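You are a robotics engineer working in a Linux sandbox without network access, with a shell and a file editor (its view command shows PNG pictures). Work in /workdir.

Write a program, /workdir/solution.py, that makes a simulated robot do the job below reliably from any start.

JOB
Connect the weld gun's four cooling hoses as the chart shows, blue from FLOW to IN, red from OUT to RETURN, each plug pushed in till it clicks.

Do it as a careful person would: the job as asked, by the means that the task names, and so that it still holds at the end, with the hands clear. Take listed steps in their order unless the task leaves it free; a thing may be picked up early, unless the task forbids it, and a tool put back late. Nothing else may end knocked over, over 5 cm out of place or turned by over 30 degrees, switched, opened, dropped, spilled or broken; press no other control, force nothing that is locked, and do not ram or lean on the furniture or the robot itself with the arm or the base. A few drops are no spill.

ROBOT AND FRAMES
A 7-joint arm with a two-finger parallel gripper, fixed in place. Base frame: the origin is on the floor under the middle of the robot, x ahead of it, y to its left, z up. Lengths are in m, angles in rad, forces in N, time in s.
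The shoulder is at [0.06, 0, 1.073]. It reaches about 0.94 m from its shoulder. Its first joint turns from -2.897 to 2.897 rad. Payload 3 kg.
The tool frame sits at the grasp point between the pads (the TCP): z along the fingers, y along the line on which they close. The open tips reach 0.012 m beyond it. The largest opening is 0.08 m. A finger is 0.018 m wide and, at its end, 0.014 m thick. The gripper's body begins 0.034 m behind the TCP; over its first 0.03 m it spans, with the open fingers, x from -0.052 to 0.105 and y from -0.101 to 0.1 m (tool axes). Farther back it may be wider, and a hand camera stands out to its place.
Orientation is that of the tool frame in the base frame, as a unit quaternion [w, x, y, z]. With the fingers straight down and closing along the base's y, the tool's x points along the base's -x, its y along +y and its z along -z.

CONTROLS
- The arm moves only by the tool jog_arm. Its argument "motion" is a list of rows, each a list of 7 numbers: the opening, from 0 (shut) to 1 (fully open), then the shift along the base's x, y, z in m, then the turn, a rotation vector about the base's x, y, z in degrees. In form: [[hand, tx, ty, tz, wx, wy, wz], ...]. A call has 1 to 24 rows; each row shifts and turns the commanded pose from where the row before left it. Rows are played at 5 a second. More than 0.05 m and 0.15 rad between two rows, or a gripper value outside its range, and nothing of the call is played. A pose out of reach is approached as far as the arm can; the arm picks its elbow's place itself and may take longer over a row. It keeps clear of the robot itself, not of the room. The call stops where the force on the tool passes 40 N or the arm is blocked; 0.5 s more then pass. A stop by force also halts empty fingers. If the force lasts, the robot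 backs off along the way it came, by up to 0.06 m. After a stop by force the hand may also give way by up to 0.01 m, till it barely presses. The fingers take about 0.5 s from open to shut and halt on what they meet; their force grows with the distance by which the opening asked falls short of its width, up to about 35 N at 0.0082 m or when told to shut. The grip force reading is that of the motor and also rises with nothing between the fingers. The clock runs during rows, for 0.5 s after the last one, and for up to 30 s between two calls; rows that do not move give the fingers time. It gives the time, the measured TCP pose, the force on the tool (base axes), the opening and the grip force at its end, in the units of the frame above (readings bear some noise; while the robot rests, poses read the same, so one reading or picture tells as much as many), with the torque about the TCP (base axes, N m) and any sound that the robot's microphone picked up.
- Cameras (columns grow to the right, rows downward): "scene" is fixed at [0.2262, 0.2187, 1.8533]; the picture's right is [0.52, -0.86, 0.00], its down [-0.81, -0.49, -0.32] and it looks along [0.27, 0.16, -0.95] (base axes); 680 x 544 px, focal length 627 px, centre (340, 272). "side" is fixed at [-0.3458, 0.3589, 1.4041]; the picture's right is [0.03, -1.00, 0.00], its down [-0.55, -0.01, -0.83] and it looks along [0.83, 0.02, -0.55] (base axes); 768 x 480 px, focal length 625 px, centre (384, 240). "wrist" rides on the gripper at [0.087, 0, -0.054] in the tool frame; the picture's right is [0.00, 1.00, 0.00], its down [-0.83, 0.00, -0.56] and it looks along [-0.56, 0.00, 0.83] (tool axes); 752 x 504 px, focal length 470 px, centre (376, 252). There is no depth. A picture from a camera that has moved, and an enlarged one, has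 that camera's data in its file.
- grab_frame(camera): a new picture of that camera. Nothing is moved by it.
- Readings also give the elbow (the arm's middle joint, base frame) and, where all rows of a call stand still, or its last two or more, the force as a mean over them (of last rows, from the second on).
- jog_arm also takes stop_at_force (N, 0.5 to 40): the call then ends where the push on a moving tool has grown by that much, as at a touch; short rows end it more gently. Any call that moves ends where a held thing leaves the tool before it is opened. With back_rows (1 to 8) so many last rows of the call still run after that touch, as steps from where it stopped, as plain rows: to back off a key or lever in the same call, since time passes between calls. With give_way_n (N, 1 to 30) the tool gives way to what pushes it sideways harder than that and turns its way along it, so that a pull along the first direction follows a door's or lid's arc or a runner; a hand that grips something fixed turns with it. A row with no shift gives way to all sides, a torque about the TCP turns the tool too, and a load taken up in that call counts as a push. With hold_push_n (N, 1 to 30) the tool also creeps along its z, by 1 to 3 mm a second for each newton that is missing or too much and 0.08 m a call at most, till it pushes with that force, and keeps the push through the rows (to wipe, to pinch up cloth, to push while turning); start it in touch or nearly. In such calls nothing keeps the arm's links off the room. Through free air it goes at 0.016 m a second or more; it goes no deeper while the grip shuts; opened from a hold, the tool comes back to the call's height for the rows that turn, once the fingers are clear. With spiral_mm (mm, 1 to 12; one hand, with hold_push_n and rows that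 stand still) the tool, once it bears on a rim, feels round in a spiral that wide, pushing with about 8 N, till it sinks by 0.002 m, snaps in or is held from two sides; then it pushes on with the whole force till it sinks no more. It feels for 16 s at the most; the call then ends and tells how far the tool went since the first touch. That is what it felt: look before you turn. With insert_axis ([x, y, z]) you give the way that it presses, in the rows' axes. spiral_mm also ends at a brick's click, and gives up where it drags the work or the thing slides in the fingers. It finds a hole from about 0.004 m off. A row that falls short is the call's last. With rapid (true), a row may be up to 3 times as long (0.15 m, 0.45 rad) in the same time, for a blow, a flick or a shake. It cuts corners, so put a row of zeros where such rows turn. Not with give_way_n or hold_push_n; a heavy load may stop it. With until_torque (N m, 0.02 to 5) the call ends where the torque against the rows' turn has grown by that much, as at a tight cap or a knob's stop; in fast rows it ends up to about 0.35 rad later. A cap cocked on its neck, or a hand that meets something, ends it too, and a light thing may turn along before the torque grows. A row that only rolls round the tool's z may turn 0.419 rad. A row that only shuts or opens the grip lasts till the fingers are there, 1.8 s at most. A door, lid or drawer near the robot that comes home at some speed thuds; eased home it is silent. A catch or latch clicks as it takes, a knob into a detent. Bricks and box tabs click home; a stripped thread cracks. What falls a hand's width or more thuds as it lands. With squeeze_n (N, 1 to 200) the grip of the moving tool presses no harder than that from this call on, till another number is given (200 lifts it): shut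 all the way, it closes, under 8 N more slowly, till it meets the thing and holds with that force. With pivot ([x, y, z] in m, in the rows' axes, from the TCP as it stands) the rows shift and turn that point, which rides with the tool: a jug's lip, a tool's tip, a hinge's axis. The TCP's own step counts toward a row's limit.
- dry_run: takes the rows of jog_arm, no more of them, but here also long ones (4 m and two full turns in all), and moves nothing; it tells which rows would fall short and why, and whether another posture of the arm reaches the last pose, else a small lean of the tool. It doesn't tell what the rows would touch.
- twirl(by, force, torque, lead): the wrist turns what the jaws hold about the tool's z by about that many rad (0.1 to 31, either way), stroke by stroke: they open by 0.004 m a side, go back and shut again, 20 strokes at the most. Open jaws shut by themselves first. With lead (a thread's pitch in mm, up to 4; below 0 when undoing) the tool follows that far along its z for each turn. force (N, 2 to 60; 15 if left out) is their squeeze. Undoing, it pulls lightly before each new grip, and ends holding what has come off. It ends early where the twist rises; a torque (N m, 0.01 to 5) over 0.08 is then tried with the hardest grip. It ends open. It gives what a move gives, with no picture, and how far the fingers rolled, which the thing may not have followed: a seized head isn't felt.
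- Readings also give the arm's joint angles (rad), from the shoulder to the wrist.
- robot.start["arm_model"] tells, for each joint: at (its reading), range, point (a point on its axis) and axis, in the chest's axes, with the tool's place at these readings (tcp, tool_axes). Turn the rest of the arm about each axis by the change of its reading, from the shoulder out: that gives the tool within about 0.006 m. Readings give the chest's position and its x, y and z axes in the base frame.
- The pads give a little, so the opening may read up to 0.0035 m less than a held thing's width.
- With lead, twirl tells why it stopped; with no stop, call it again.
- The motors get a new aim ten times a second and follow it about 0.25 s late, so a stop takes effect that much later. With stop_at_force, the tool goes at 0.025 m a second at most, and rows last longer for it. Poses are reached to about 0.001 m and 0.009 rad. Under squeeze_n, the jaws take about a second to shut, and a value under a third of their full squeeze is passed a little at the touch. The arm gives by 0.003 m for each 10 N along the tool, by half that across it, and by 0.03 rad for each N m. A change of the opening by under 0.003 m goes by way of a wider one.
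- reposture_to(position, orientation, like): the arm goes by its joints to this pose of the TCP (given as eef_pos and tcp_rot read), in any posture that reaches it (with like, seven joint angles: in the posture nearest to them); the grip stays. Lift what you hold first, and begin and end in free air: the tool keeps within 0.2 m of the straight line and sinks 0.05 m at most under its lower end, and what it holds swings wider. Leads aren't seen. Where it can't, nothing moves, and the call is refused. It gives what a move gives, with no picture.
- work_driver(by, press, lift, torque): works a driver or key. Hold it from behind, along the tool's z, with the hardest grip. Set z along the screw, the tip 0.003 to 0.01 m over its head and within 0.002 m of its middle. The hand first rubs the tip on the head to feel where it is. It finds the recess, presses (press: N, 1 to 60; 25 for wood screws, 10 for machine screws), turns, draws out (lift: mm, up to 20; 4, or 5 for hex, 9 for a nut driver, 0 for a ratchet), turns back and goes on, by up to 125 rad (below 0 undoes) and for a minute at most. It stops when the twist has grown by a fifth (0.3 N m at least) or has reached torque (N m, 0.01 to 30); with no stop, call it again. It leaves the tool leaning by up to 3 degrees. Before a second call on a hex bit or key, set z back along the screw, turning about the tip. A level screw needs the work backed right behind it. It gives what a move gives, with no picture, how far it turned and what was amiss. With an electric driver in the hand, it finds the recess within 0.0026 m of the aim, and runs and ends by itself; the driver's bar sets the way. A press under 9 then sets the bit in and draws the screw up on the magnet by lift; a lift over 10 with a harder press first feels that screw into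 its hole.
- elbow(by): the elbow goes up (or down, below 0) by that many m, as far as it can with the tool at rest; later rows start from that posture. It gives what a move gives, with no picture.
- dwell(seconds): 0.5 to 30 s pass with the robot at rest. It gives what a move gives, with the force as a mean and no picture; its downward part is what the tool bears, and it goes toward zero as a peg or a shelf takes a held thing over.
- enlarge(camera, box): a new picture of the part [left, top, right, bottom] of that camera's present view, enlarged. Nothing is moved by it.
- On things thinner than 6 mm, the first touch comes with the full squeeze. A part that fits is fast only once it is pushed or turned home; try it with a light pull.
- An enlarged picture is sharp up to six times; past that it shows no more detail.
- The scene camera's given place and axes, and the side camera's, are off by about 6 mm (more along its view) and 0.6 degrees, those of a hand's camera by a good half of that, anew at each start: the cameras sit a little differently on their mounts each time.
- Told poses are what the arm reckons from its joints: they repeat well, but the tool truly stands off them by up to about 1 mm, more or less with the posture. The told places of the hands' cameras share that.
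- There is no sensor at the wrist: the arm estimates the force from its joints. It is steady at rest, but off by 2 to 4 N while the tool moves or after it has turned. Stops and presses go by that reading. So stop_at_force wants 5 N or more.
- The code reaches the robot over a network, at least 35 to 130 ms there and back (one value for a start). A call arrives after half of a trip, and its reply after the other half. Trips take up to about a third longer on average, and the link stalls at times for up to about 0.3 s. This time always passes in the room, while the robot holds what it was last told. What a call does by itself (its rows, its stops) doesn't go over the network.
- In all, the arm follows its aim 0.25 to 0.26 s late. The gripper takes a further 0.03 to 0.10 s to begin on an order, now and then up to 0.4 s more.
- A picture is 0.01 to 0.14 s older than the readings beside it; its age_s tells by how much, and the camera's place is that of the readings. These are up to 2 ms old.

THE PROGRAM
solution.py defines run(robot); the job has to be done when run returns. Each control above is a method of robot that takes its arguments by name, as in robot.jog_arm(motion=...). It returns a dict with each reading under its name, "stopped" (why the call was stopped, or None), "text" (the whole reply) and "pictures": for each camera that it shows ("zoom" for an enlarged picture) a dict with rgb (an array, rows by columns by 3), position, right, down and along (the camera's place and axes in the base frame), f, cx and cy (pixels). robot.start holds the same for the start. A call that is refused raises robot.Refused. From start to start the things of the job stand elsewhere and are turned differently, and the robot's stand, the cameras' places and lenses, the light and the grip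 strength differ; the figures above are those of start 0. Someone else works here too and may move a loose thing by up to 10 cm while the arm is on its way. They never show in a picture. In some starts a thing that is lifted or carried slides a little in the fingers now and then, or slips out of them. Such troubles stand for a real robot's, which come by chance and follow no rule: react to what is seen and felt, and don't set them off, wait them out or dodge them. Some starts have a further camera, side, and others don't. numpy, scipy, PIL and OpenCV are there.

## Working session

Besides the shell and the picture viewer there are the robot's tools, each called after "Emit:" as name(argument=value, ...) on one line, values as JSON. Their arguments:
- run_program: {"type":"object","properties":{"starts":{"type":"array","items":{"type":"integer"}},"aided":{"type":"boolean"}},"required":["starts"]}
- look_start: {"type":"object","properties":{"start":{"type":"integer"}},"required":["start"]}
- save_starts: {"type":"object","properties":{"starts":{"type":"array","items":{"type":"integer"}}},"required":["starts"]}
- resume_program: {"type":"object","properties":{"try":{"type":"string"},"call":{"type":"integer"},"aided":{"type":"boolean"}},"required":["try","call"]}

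Start 0 reads:
time: 0.0
eef_pos: [0.5243, -0.0609, 1.0426]
tcp_rot: [0.0, 0.0, 1.0, 0.0]
force: [0.0, 0.0, 0.0]
moment: [0.0, 0.0, 0.0]
width: 0.08
gripper_force: 0.0
joint angles: [0.009, -0.206, -0.134, 2.377, -0.033, 0.969, -0.105]
elbow: [0.0762, -0.0111, 1.3989]
chest position: [0.0, -0.0001, 1.073]
chest axes: [[1.0, 0.0, 0.0], [0.0, 1.0, 0.0], [0.0, 0.0, 1.0]]
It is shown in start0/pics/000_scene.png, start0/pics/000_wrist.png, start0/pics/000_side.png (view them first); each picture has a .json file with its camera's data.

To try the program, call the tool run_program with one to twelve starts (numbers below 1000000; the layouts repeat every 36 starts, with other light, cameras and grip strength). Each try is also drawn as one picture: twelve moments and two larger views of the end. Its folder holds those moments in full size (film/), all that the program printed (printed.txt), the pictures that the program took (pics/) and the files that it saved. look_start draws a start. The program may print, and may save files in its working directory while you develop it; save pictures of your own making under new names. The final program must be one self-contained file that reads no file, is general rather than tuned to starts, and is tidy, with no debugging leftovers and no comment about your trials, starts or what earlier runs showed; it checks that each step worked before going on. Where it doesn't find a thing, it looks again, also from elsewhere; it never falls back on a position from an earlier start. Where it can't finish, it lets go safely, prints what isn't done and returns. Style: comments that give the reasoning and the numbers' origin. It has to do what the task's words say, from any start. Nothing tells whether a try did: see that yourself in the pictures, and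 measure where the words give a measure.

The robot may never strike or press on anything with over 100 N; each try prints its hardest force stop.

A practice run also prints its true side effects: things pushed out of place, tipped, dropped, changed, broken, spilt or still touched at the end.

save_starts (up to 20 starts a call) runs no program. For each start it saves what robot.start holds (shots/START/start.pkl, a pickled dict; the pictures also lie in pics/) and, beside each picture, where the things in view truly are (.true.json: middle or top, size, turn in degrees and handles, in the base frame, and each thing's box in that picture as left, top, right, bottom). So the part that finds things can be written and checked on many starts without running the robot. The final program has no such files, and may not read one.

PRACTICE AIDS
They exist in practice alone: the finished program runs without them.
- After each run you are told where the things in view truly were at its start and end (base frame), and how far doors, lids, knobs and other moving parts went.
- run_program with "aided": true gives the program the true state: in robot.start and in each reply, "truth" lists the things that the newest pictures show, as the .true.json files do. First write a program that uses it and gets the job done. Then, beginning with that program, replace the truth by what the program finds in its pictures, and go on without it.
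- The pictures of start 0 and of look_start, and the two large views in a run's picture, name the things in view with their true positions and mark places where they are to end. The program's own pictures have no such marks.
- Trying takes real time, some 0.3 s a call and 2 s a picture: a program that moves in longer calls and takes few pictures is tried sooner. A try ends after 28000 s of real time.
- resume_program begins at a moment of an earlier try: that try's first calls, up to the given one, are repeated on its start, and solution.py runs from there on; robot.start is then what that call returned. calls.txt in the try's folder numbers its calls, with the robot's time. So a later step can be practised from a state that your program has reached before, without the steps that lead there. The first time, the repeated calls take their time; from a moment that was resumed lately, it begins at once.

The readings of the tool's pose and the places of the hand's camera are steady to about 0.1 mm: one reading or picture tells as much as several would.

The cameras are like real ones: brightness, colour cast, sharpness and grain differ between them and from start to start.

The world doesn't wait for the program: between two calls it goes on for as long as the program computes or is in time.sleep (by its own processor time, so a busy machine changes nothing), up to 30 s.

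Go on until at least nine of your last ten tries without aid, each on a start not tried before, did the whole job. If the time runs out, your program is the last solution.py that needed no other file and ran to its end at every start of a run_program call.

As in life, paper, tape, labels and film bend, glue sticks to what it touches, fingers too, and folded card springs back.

```bash
cd /workdir; ls -laR . | head -50; cat start0/pics/*.json; nproc; free -g
```

```text
.:
total 16
drwxr-xr-x  4 agent agent 4096 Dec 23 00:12 .
drwxr-xr-x 22 root  root  4096 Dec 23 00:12 ..
drwxr-xr-x  2 agent agent 4096 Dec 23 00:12 pics
drwxr-xr-x  3 agent agent 4096 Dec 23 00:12 start0

./pics:
total 8
drwxr-xr-x 2 agent agent 4096 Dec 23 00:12 .
drwxr-xr-x 4 agent agent 4096 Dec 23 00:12 ..

./start0:
total 12
drwxr-xr-x 3 agent agent 4096 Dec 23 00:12 .
drwxr-xr-x 4 agent agent 4096 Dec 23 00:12 ..
drwxr-xr-x 2 agent agent 4096 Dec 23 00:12 pics

./start0/pics:
total 1420
drwxr-xr-x 2 agent agent   4096 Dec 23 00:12 .
drwxr-xr-x 3 agent agent   4096 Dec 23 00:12 ..
-rw-r--r-- 1 agent agent    197 Jan  1  1970 000_scene.json
-rw-r--r-- 1 agent agent 512478 Jan  1  1970 000_scene.png
-rw-r--r-- 1 agent agent    199 Jan  1  1970 000_side.json
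-rw-r--r-- 1 agent agent 516849 Jan  1  1970 000_side.png
-rw-r--r-- 1 agent agent    194 Jan  1  1970 000_wrist.json
-rw-r--r-- 1 agent agent 393911 Jan  1  1970 000_wrist.png
{"position": [0.2262, 0.2187, 1.8533], "right": [0.5162, -0.8565, 0.0], "down": [-0.8123, -0.4895, -0.3171], "along": [0.2716, 0.1637, -0.9484], "f": 627.4, "cx": 340.0, "cy": 272.0, "age_s": 0.05}{"position": [-0.3458, 0.3589, 1.4041], "right": [0.0251, -0.9997, 0.0], "down": [-0.5507, -0.0138, -0.8346], "along": [0.8343, 0.0209, -0.5509], "f": 624.8, "cx": 384.0, "cy": 240.0, "age_s": 0.029}{"position": [0.438, -0.0611, 1.0973], "right": [0.0006, 1.0, 0.0009], "down": [0.8267, -0.001, 0.5627], "along": [0.5627, 0.0004, -0.8267], "f": 469.5, "cx": 376.0, "cy": 252.0, "age_s": 0.046}2
               total        used        free      shared  buff/cache   available
Mem:               3           0           3           0           0           3
Swap:              0           0           0
```

View /workdir/start0/pics/000_scene.png

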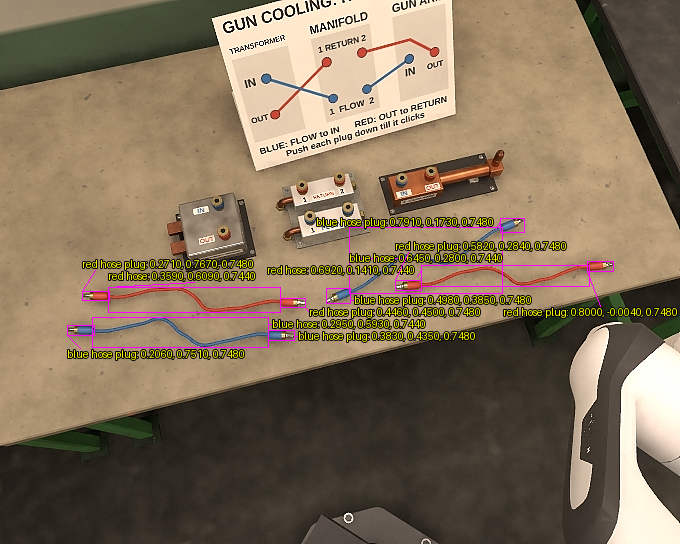

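View /workdir/start0/pics/000_wrist.png

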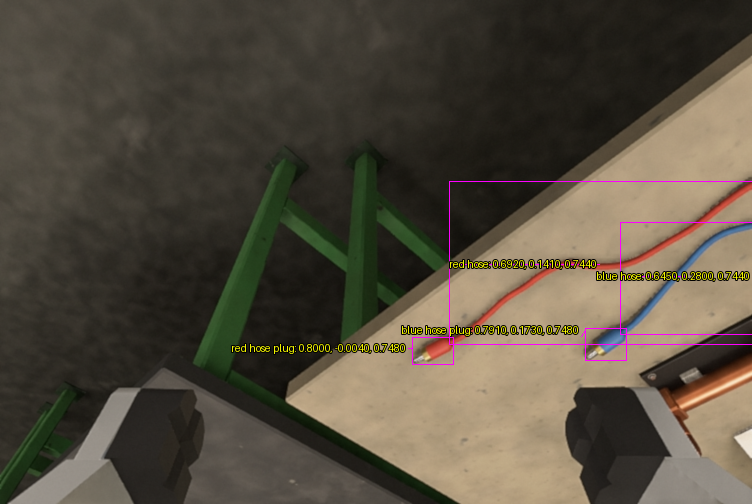

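View /workdir/start0/pics/000_side.png

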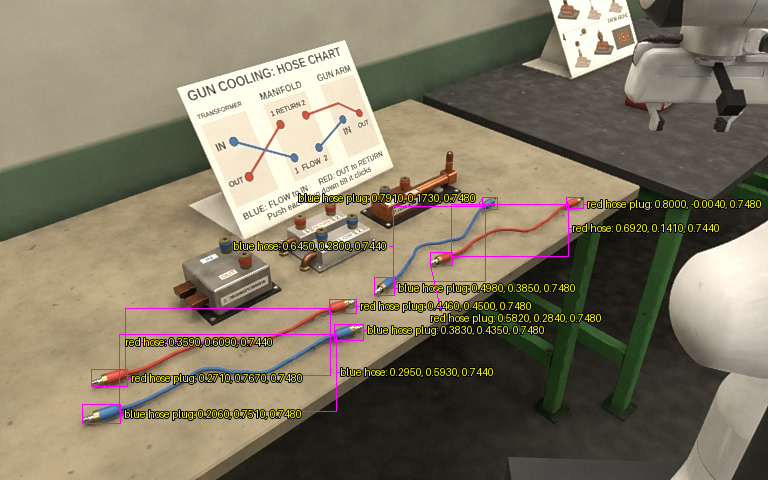

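Emit:
save_starts(starts=[0,1,2,3,4,5,6,7,8,9,10,11,12,13,14,15,16,17])

```text
shots/0: start.pkl, pics/000_scene.true.json, pics/000_wrist.true.json, pics/000_side.true.json
shots/1: start.pkl, pics/000_scene.true.json, pics/000_wrist.true.json, pics/000_side.true.json
shots/2: start.pkl, pics/000_scene.true.json, pics/000_wrist.true.json, pics/000_side.true.json
shots/3: start.pkl, pics/000_scene.true.json, pics/000_wrist.true.json, pics/000_side.true.json
shots/4: start.pkl, pics/000_scene.true.json, pics/000_wrist.true.json, pics/000_side.true.json
shots/5: start.pkl, pics/000_scene.true.json, pics/000_wrist.true.json, pics/000_side.true.json
shots/6: start.pkl, pics/000_scene.true.json, pics/000_wrist.true.json, pics/000_side.true.json
shots/7: start.pkl, pics/000_scene.true.json, pics/000_wrist.true.json, pics/000_side.true.json
shots/8: start.pkl, pics/000_scene.true.json, pics/000_wrist.true.json, pics/000_side.true.json
shots/9: start.pkl, pics/000_scene.true.json, pics/000_wrist.true.json, pics/000_side.true.json
shots/10: start.pkl, pics/000_scene.true.json, pics/000_wrist.true.json, pics/000_side.true.json
shots/11: start.pkl, pics/000_scene.true.json, pics/000_wrist.true.json, pics/000_side.true.json
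shots/12: start.pkl, pics/000_scene.true.json, pics/000_wrist.true.json, pics/000_side.true.json
shots/13: start.pkl, pics/000_scene.true.json, pics/000_wrist.true.json, pics/000_side.true.json
shots/14: start.pkl, pics/000_scene.true.json, pics/000_wrist.true.json, pics/000_side.true.json
shots/15: start.pkl, pics/000_scene.true.json, pics/000_wrist.true.json, pics/000_side.true.json
shots/16: start.pkl, pics/000_scene.true.json, pics/000_wrist.true.json, pics/000_side.true.json
shots/17: start.pkl, pics/000_scene.true.json, pics/000_wrist.true.json, pics/000_side.true.json
```

Emit:
save_starts(starts=[18,19,20,21,22,23,24,25,26,27,28,29,30,31,32,33,34,35,36,37])

```text
shots/18: start.pkl, pics/000_scene.true.json, pics/000_wrist.true.json, pics/000_side.true.json
shots/19: start.pkl, pics/000_scene.true.json, pics/000_wrist.true.json, pics/000_side.true.json
shots/20: start.pkl, pics/000_scene.true.json, pics/000_wrist.true.json, pics/000_side.true.json
shots/21: start.pkl, pics/000_scene.true.json, pics/000_wrist.true.json, pics/000_side.true.json
shots/22: start.pkl, pics/000_scene.true.json, pics/000_wrist.true.json, pics/000_side.true.json
shots/23: start.pkl, pics/000_scene.true.json, pics/000_wrist.true.json, pics/000_side.true.json
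shots/24: start.pkl, pics/000_scene.true.json, pics/000_wrist.true.json, pics/000_side.true.json
shots/25: start.pkl, pics/000_scene.true.json, pics/000_wrist.true.json, pics/000_side.true.json
shots/26: start.pkl, pics/000_scene.true.json, pics/000_wrist.true.json, pics/000_side.true.json
shots/27: start.pkl, pics/000_scene.true.json, pics/000_wrist.true.json, pics/000_side.true.json
shots/28: start.pkl, pics/000_scene.true.json, pics/000_wrist.true.json, pics/000_side.true.json
shots/29: start.pkl, pics/000_scene.true.json, pics/000_wrist.true.json, pics/000_side.true.json
shots/30: start.pkl, pics/000_scene.true.json, pics/000_wrist.true.json, pics/000_side.true.json
shots/31: start.pkl, pics/000_scene.true.json, pics/000_wrist.true.json, pics/000_side.true.json
shots/32: start.pkl, pics/000_scene.true.json, pics/000_wrist.true.json, pics/000_side.true.json
shots/33: start.pkl, pics/000_scene.true.json, pics/000_wrist.true.json, pics/000_side.true.json
shots/34: start.pkl, pics/000_scene.true.json, pics/000_wrist.true.json, pics/000_side.true.json
shots/35: start.pkl, pics/000_scene.true.json, pics/000_wrist.true.json, pics/000_side.true.json
shots/36: start.pkl, pics/000_scene.true.json, pics/000_wrist.true.json, pics/000_side.true.json
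shots/37: start.pkl, pics/000_scene.true.json, pics/000_wrist.true.json, pics/000_side.true.json
```

```bash
cd /workdir; ls -la shots/0 shots/0/pics; cat shots/0/pics/000_scene.true.json; python3 -c "
import pickle
d=pickle.load(open('shots/0/start.pkl','rb'))
for k,v in d.items():
    if k=='pictures':
        for c,p in v.items(): print(c,{a:(b if a!='rgb' else (b.shape,b.dtype)) for a,b in p.items()})
    else: print(k,repr(v))
"; python3 -V; pip list 2>/dev/null
```

```text
shots/0:
total 3292
drwxr-xr-x  3 agent agent    4096 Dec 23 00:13 .
drwxr-xr-x 40 agent agent    4096 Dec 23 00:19 ..
drwxr-xr-x  2 agent agent    4096 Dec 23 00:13 pics
-rw-r--r--  1 agent agent 3355749 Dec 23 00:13 start.pkl

shots/0/pics:
total 1456
drwxr-xr-x 2 agent agent   4096 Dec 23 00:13 .
drwxr-xr-x 3 agent agent   4096 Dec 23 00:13 ..
-rw-r--r-- 1 agent agent    197 Jan  1  1970 000_scene.json
-rw-r--r-- 1 agent agent 516136 Jan  1  1970 000_scene.png
-rw-r--r-- 1 agent agent   2254 Jan  1  1970 000_scene.true.json
-rw-r--r-- 1 agent agent    199 Jan  1  1970 000_side.json
-rw-r--r-- 1 agent agent 523477 Jan  1  1970 000_side.png
-rw-r--r-- 1 agent agent   2256 Jan  1  1970 000_side.true.json
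-rw-r--r-- 1 agent agent    194 Jan  1  1970 000_wrist.json
-rw-r--r-- 1 agent agent 413515 Jan  1  1970 000_wrist.png
-rw-r--r-- 1 agent agent   2026 Jan  1  1970 000_wrist.true.json
{"time_s": 0.0, "things": [{"name": "blue hose", "centre": [0.295, 0.593, 0.744], "corners": [[0.373, 0.453, 0.748], [0.373, 0.453, 0.748], [0.216, 0.732, 0.748], [0.216, 0.732, 0.748]], "top_z": 0.748, "box": [92, 317, 268, 347]}, {"name": "blue hose plug", "centre": [0.206, 0.751, 0.748], "size": [0.016, 0.016, 0.046], "yaw": -150.0, "tilt": 90, "foot_top_z": [0.74, 0.756], "box": [67, 325, 94, 335]}, {"name": "blue hose plug", "centre": [0.383, 0.435, 0.748], "size": [0.016, 0.016, 0.046], "yaw": -150.0, "tilt": 90, "foot_top_z": [0.74, 0.756], "box": [268, 330, 294, 340]}, {"name": "red hose", "centre": [0.359, 0.609, 0.744], "corners": [[0.436, 0.468, 0.748], [0.436, 0.468, 0.748], [0.281, 0.748, 0.748], [0.281, 0.748, 0.748]], "top_z": 0.748, "box": [108, 287, 280, 312]}, {"name": "red hose plug", "centre": [0.271, 0.767, 0.748], "size": [0.016, 0.016, 0.046], "yaw": -150.0, "tilt": 90, "foot_top_z": [0.74, 0.756], "box": [82, 291, 109, 300]}, {"name": "red hose plug", "centre": [0.446, 0.45, 0.748], "size": [0.016, 0.016, 0.046], "yaw": -150.0, "tilt": 90, "foot_top_z": [0.74, 0.756], "box": [280, 298, 305, 307]}, {"name": "blue hose", "centre": [0.645, 0.28, 0.744], "corners": [[0.515, 0.373, 0.748], [0.774, 0.186, 0.748], [0.774, 0.186, 0.748], [0.515, 0.373, 0.748]], "top_z": 0.748, "box": [349, 227, 502, 293]}, {"name": "blue hose plug", "centre": [0.498, 0.385, 0.748], "size": [0.016, 0.016, 0.046], "yaw": -125.0, "tilt": 90, "foot_top_z": [0.74, 0.756], "box": [326, 288, 350, 303]}, {"name": "blue hose plug", "centre": [0.791, 0.173, 0.748], "size": [0.016, 0.016, 0.046], "yaw":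 -125.0, "tilt": 90, "foot_top_z": [0.74, 0.756], "box": [500, 218, 524, 232]}, {"name": "red hose", "centre": [0.692, 0.141, 0.744], "corners": [[0.788, 0.013, 0.748], [0.788, 0.013, 0.748], [0.594, 0.268, 0.748], [0.594, 0.268, 0.748]], "top_z": 0.748, "box": [421, 265, 589, 286]}, {"name": "red hose plug", "centre": [0.582, 0.284, 0.748], "size": [0.016, 0.016, 0.046], "yaw": -142.0, "tilt": 90, "foot_top_z": [0.74, 0.756], "box": [395, 280, 421, 290]}, {"name": "red hose plug", "centre": [0.8, -0.004, 0.748], "size": [0.016, 0.016, 0.046], "yaw": -142.0, "tilt": 90, "foot_top_z": [0.74, 0.756], "box": [587, 261, 613, 271]}]}stopped None
text 'time: 0.0\neef_pos: [0.5243, -0.0609, 1.0426]\ntcp_rot: [0.0, 0.0, 1.0, 0.0]\nforce: [0.0, 0.0, 0.0]\nmoment: [0.0, 0.0, 0.0]\nwidth: 0.08\ngripper_force: 0.0\njoint angles: [0.009, -0.206, -0.134, 2.377, -0.033, 0.969, -0.105]\nelbow: [0.0762, -0.0111, 1.3989]\nchest position: [0.0, -0.0001, 1.073]\nchest axes: [[1.0, 0.0, 0.0], [0.0, 1.0, 0.0], [0.0, 0.0, 1.0]]'
time 0.0
eef_pos [0.5243, -0.0609, 1.0426]
tcp_rot [0.0, 0.0, 1.0, 0.0]
force [0.0, 0.0, 0.0]
moment [0.0, 0.0, 0.0]
width 0.08
gripper_force 0.0
joint angles [0.009, -0.206, -0.134, 2.377, -0.033, 0.969, -0.105]
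elbow [0.0762, -0.0111, 1.3989]
chest position [0.0, -0.0001, 1.073]
chest axes [[1.0, 0.0, 0.0], [0.0, 1.0, 0.0], [0.0, 0.0, 1.0]]
scene {'position': array([0.2262, 0.2187, 1.8533]), 'right': array([ 0.5162, -0.8565,  0.    ]), 'down': array([-0.8123, -0.4895, -0.3171]), 'along': array([ 0.2716,  0.1637, -0.9484]), 'f': 627.4, 'cx': 340.0, 'cy': 272.0, 'age_s': 0.05, 'rgb': ((544, 680, 3), dtype('uint8'))}
wrist {'position': array([ 0.438 , -0.0611,  1.0973]), 'right': array([6.e-04, 1.e+00, 9.e-04]), 'down': array([ 0.8267, -0.001 ,  0.5627]), 'along': array([ 5.627e-01,  4.000e-04, -8.267e-01]), 'f': 469.5, 'cx': 376.0, 'cy': 252.0, 'age_s': 0.046, 'rgb': ((504, 752, 3), dtype('uint8'))}
side {'position': array([-0.3458,  0.3589,  1.4041]), 'right': array([ 0.0251, -0.9997,  0.    ]), 'down': array([-0.5507, -0.0138, -0.8346]), 'along': array([ 0.8343,  0.0209, -0.5509]), 'f': 624.8, 'cx': 384.0, 'cy': 240.0, 'age_s': 0.029, 'rgb': ((480, 768, 3), dtype('uint8'))}
arm_model {'at': [0.00873, -0.20508, -0.13509, 2.37661, -0.03316, 0.96796, -0.10507], 'range': [[-2.86234, 2.86234], [-1.72788, 1.72788], [-2.86234, 2.86234], [0.10472, 3.03687], [-2.86234, 2.86234], [-0.57596, 3.12414], [-3.64774, 2.07694]], 'point': [[0.06, 0.0, 0.0], [0.06, 0.0, 0.0], [-0.0044, -0.0006, 0.3094], [0.0758, -0.011, 0.326], [0.4366, -0.0517, 0.1764], [0.4366, -0.0517, 0.1764], [0.5242, -0.0609, 0.0695]], 'axis': [[0.0, 0.0, 1.0], [-0.0088, 1.0, 0.0], [-0.2037, -0.0018, 0.979], [0.1232, 0.992, 0.0274], [0.8195, -0.0861, -0.5665], [0.1046, 0.9945, 0.0001], [0.0005, 0.0001, -1.0]], 'slides': [False, False, False, False, False, False, False], 'tcp': [0.5243, -0.0608, -0.0305], 'tool_axes': [[-1.0, -0.0002, -0.0005], [-0.0002, 1.0, 0.0001], [0.0005, 0.0001, -1.0]]}
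Python 3.13.15
```

```bash
cd /workdir; mkdir -p dev; cat > dev/mont.py <<'E'
import pickle,numpy as np,cv2,sys
def mont(ims,cols):
    h=max(i.shape[0] for i in ims);w=max(i.shape[1] for i in ims)
    rows=(len(ims)+cols-1)//cols
    o=np.zeros((rows*h,cols*w,3),np.uint8)
    for k,i in enumerate(ims): o[k//cols*h:k//cols*h+i.shape[0],k%cols*w:k%cols*w+i.shape[1]]=i
    return o
if __name__=='__main__':
  for g in range(6):
    ims=[]
    for s in range(g*6,g*6+6):
        d=pickle.load(open(f'shots/{s}/start.pkl','rb'))
        im=d['pictures']['scene']['rgb'][:,:,::-1].copy()
        cv2.putText(im,str(s),(5,25),0,1,(0,255,255),2)
        ims.append(im)
        print(s,list(d['pictures']),d['eef_pos'],d['chest position'],d['pictures']['scene']['position'],d['pictures']['scene']['f'],d['pictures']['wrist']['f'],d['pictures']['wrist']['rgb'].shape, im.shape)
    cv2.imwrite(f'dev/m{g}.png',mont(ims,3))
E
python3 dev/mont.py; python3 -c "
import cv2,scipy,numpy;print(cv2.__version__,scipy.__version__,numpy.__version__)"; python3 -c "import mujoco"; python3 -c "import matplotlib"; which gcc
```

```text
0 ['scene', 'wrist', 'side'] [0.5243, -0.0609, 1.0426] [0.0, -0.0001, 1.073] [0.2262 0.2187 1.8533] 627.4 469.5 (504, 752, 3) (544, 680, 3)
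1 ['scene', 'wrist', 'side'] [0.3663, 0.4228, 1.0503] [0.0, -0.0001, 1.073] [0.4949 0.5739 1.8873] 571.6 469.5 (504, 752, 3) (544, 680, 3)
2 ['scene', 'wrist', 'side'] [0.4183, 0.051, 1.0664] [0.0001, 0.0001, 1.0729] [0.3249 0.2144 1.8263] 685.1 469.5 (504, 752, 3) (544, 680, 3)
3 ['scene', 'wrist', 'side'] [0.1574, 0.443, 1.0572] [-0.0, -0.0001, 1.0729] [ 0.7105 -0.0211  1.8168] 543.2 469.5 (504, 752, 3) (544, 680, 3)
4 ['scene', 'wrist', 'side'] [0.3642, 0.425, 1.0095] [0.0002, 0.0, 1.0729] [0.3577 0.1731 1.8349] 617.3 469.5 (504, 752, 3) (544, 680, 3)
5 ['scene', 'wrist', 'side'] [0.4803, 0.1846, 1.0573] [-0.0001, 0.0, 1.073] [-0.396   0.7707  1.0701] 673.8 469.5 (504, 752, 3) (544, 680, 3)
6 ['scene', 'wrist', 'side'] [0.3717, 0.3706, 1.0846] [0.0, -0.0, 1.0731] [0.4942 0.49   1.8993] 622.4 469.5 (504, 752, 3) (544, 680, 3)
7 ['scene', 'wrist', 'side'] [0.0575, 0.4567, 1.0866] [0.0001, -0.0002, 1.0731] [0.0734 0.3327 1.8157] 643.0 469.5 (504, 752, 3) (544, 680, 3)
8 ['scene', 'wrist', 'side'] [0.4162, -0.0909, 1.0115] [-0.0002, 0.0001, 1.0729] [0.3324 0.0696 1.8952] 622.9 469.5 (504, 752, 3) (544, 680, 3)
9 ['scene', 'wrist', 'side'] [0.45, 0.0341, 1.1029] [-0.0001, 0.0002, 1.0729] [0.1858 0.396  1.8439] 577.6 469.5 (504, 752, 3) (544, 680, 3)
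10 ['scene', 'wrist', 'side'] [0.3904, 0.4011, 1.0011] [0.0002, -0.0, 1.0732] [ 0.3926 -0.1973  2.1587] 747.3 469.5 (504, 752, 3) (544, 680, 3)
11 ['scene', 'wrist', 'side'] [0.4258, 0.0294, 1.047] [-0.0001, -0.0, 1.0731] [0.2229 0.2233 1.842 ] 569.6 469.5 (504, 752, 3) (544, 680, 3)
12 ['scene', 'wrist', 'side'] [0.3575, 0.4306, 1.0752] [0.0002, -0.0001, 1.073] [-0.4273  0.5316  1.09  ] 718.4 469.5 (504, 752, 3) (544, 680, 3)
13 ['scene', 'wrist', 'side'] [0.0321, 0.4392, 1.0794] [-0.0001, 0.0, 1.0729] [ 0.6449 -0.4845  1.1316] 662.0 469.5 (504, 752, 3) (544, 680, 3)
14 ['scene', 'wrist', 'side'] [0.5334, 0.0243, 1.0524] [-0.0, -0.0, 1.073] [0.3136 0.2443 1.8187] 549.7 469.5 (504, 752, 3) (544, 680, 3)
15 ['scene', 'wrist', 'side'] [0.434, 0.075, 1.0636] [0.0002, -0.0001, 1.0731] [0.2828 0.302  1.8683] 576.6 469.5 (504, 752, 3) (544, 680, 3)
16 ['scene', 'wrist', 'side'] [0.4524, -0.0438, 1.0733] [-0.0001, 0.0001, 1.0729] [-0.3915  0.7683  1.1091] 636.2 469.5 (504, 752, 3) (544, 680, 3)
17 ['scene', 'wrist', 'side'] [0.2549, 0.3442, 1.0074] [-0.0001, 0.0003, 1.0731] [-0.324   0.3365  1.1594] 669.7 469.5 (504, 752, 3) (544, 680, 3)
18 ['scene', 'wrist', 'side'] [0.4274, 0.3391, 1.0987] [0.0001, -0.0001, 1.073] [-0.3145  0.4738  1.1208] 693.5 469.5 (504, 752, 3) (544, 680, 3)
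19 ['scene', 'wrist', 'side'] [0.2422, 0.4081, 1.0167] [-0.0, 0.0001, 1.0729] [ 0.2553 -0.0274  2.1676] 747.3 469.5 (504, 752, 3) (544, 680, 3)
20 ['scene', 'wrist', 'side'] [0.5301, -0.0252, 1.051] [-0.0002, 0.0, 1.0731] [0.3444 0.3542 1.8776] 573.4 469.5 (504, 752, 3) (544, 680, 3)
21 ['scene', 'wrist', 'side'] [0.1032, 0.3683, 1.066] [-0.0, 0.0, 1.0732] [ 0.79   -0.5728  1.0754] 648.8 469.5 (504, 752, 3) (544, 680, 3)
22 ['scene', 'wrist', 'side'] [0.3846, 0.0588, 1.0555] [0.0, 0.0, 1.0732] [0.2331 0.3546 1.8744] 612.6 469.5 (504, 752, 3) (544, 680, 3)
23 ['scene', 'wrist', 'side'] [0.3763, 0.3063, 1.0563] [-0.0, -0.0001, 1.073] [0.4949 0.0935 1.8459] 523.0 469.5 (504, 752, 3) (544, 680, 3)
24 ['scene', 'wrist', 'side'] [0.3784, 0.4124, 1.0044] [0.0001, 0.0001, 1.0729] [ 1.0432 -0.3759  1.0705] 618.2 469.5 (504, 752, 3) (544, 680, 3)
25 ['scene', 'wrist', 'side'] [0.4402, 0.067, 1.0752] [0.0, -0.0002, 1.073] [0.4415 0.0783 1.8279] 577.1 469.5 (504, 752, 3) (544, 680, 3)
26 ['scene', 'wrist', 'side'] [0.1078, 0.4156, 1.0886] [0.0, 0.0001, 1.0731] [-0.3616  0.6648  1.1149] 669.4 469.5 (504, 752, 3) (544, 680, 3)
27 ['scene', 'wrist', 'side'] [0.3747, 0.227, 1.0931] [0.0001, -0.0002, 1.0729] [ 0.8331 -0.5487  1.0706] 699.3 469.5 (504, 752, 3) (544, 680, 3)
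28 ['scene', 'wrist', 'side'] [0.1976, 0.3557, 1.0278] [-0.0001, 0.0001, 1.0731] [0.4068 0.0181 1.8296] 599.6 469.5 (504, 752, 3) (544, 680, 3)
29 ['scene', 'wrist', 'side'] [0.3945, 0.0616, 1.0955] [-0.0, -0.0, 1.0728] [0.3246 0.2119 1.8882] 565.1 469.5 (504, 752, 3) (544, 680, 3)
30 ['scene', 'wrist', 'side'] [0.4776, 0.1944, 0.9994] [0.0001, -0.0, 1.0728] [ 0.6347 -0.4394  1.1283] 661.6 469.5 (504, 752, 3) (544, 680, 3)
31 ['scene', 'wrist', 'side'] [0.0779, 0.4499, 1.0593] [0.0001, 0.0, 1.0731] [-0.5798  0.5411  1.1301] 747.3 469.5 (504, 752, 3) (544, 680, 3)
32 ['scene', 'wrist', 'side'] [0.0179, 0.5529, 1.0324] [0.0001, 0.0001, 1.073] [0.4491 0.2371 1.8558] 594.5 469.5 (504, 752, 3) (544, 680, 3)
33 ['scene', 'wrist', 'side'] [0.382, 0.4092, 1.0667] [-0.0, 0.0001, 1.073] [0.3149 0.328  1.8783] 615.8 469.5 (504, 752, 3) (544, 680, 3)
34 ['scene', 'wrist', 'side'] [0.518, -0.0105, 1.0653] [0.0001, 0.0003, 1.073] [0.1853 0.3726 1.8443] 542.9 469.5 (504, 752, 3) (544, 680, 3)
35 ['scene', 'wrist', 'side'] [0.5369, -0.0627, 1.0797] [-0.0001, -0.0001, 1.0731] [0.4524 0.171  1.8363] 671.6 469.5 (504, 752, 3) (544, 680, 3)
4.12.0 1.16.1 2.3.5Traceback (most recent call last):
  File "<string>", line 1, in <module>
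    import matplotlib
ModuleNotFoundError: No module named 'matplotlib'
which: no gcc in (/usr/local/sbin:/usr/local/bin:/usr/sbin:/usr/bin:/sbin:/bin)
```

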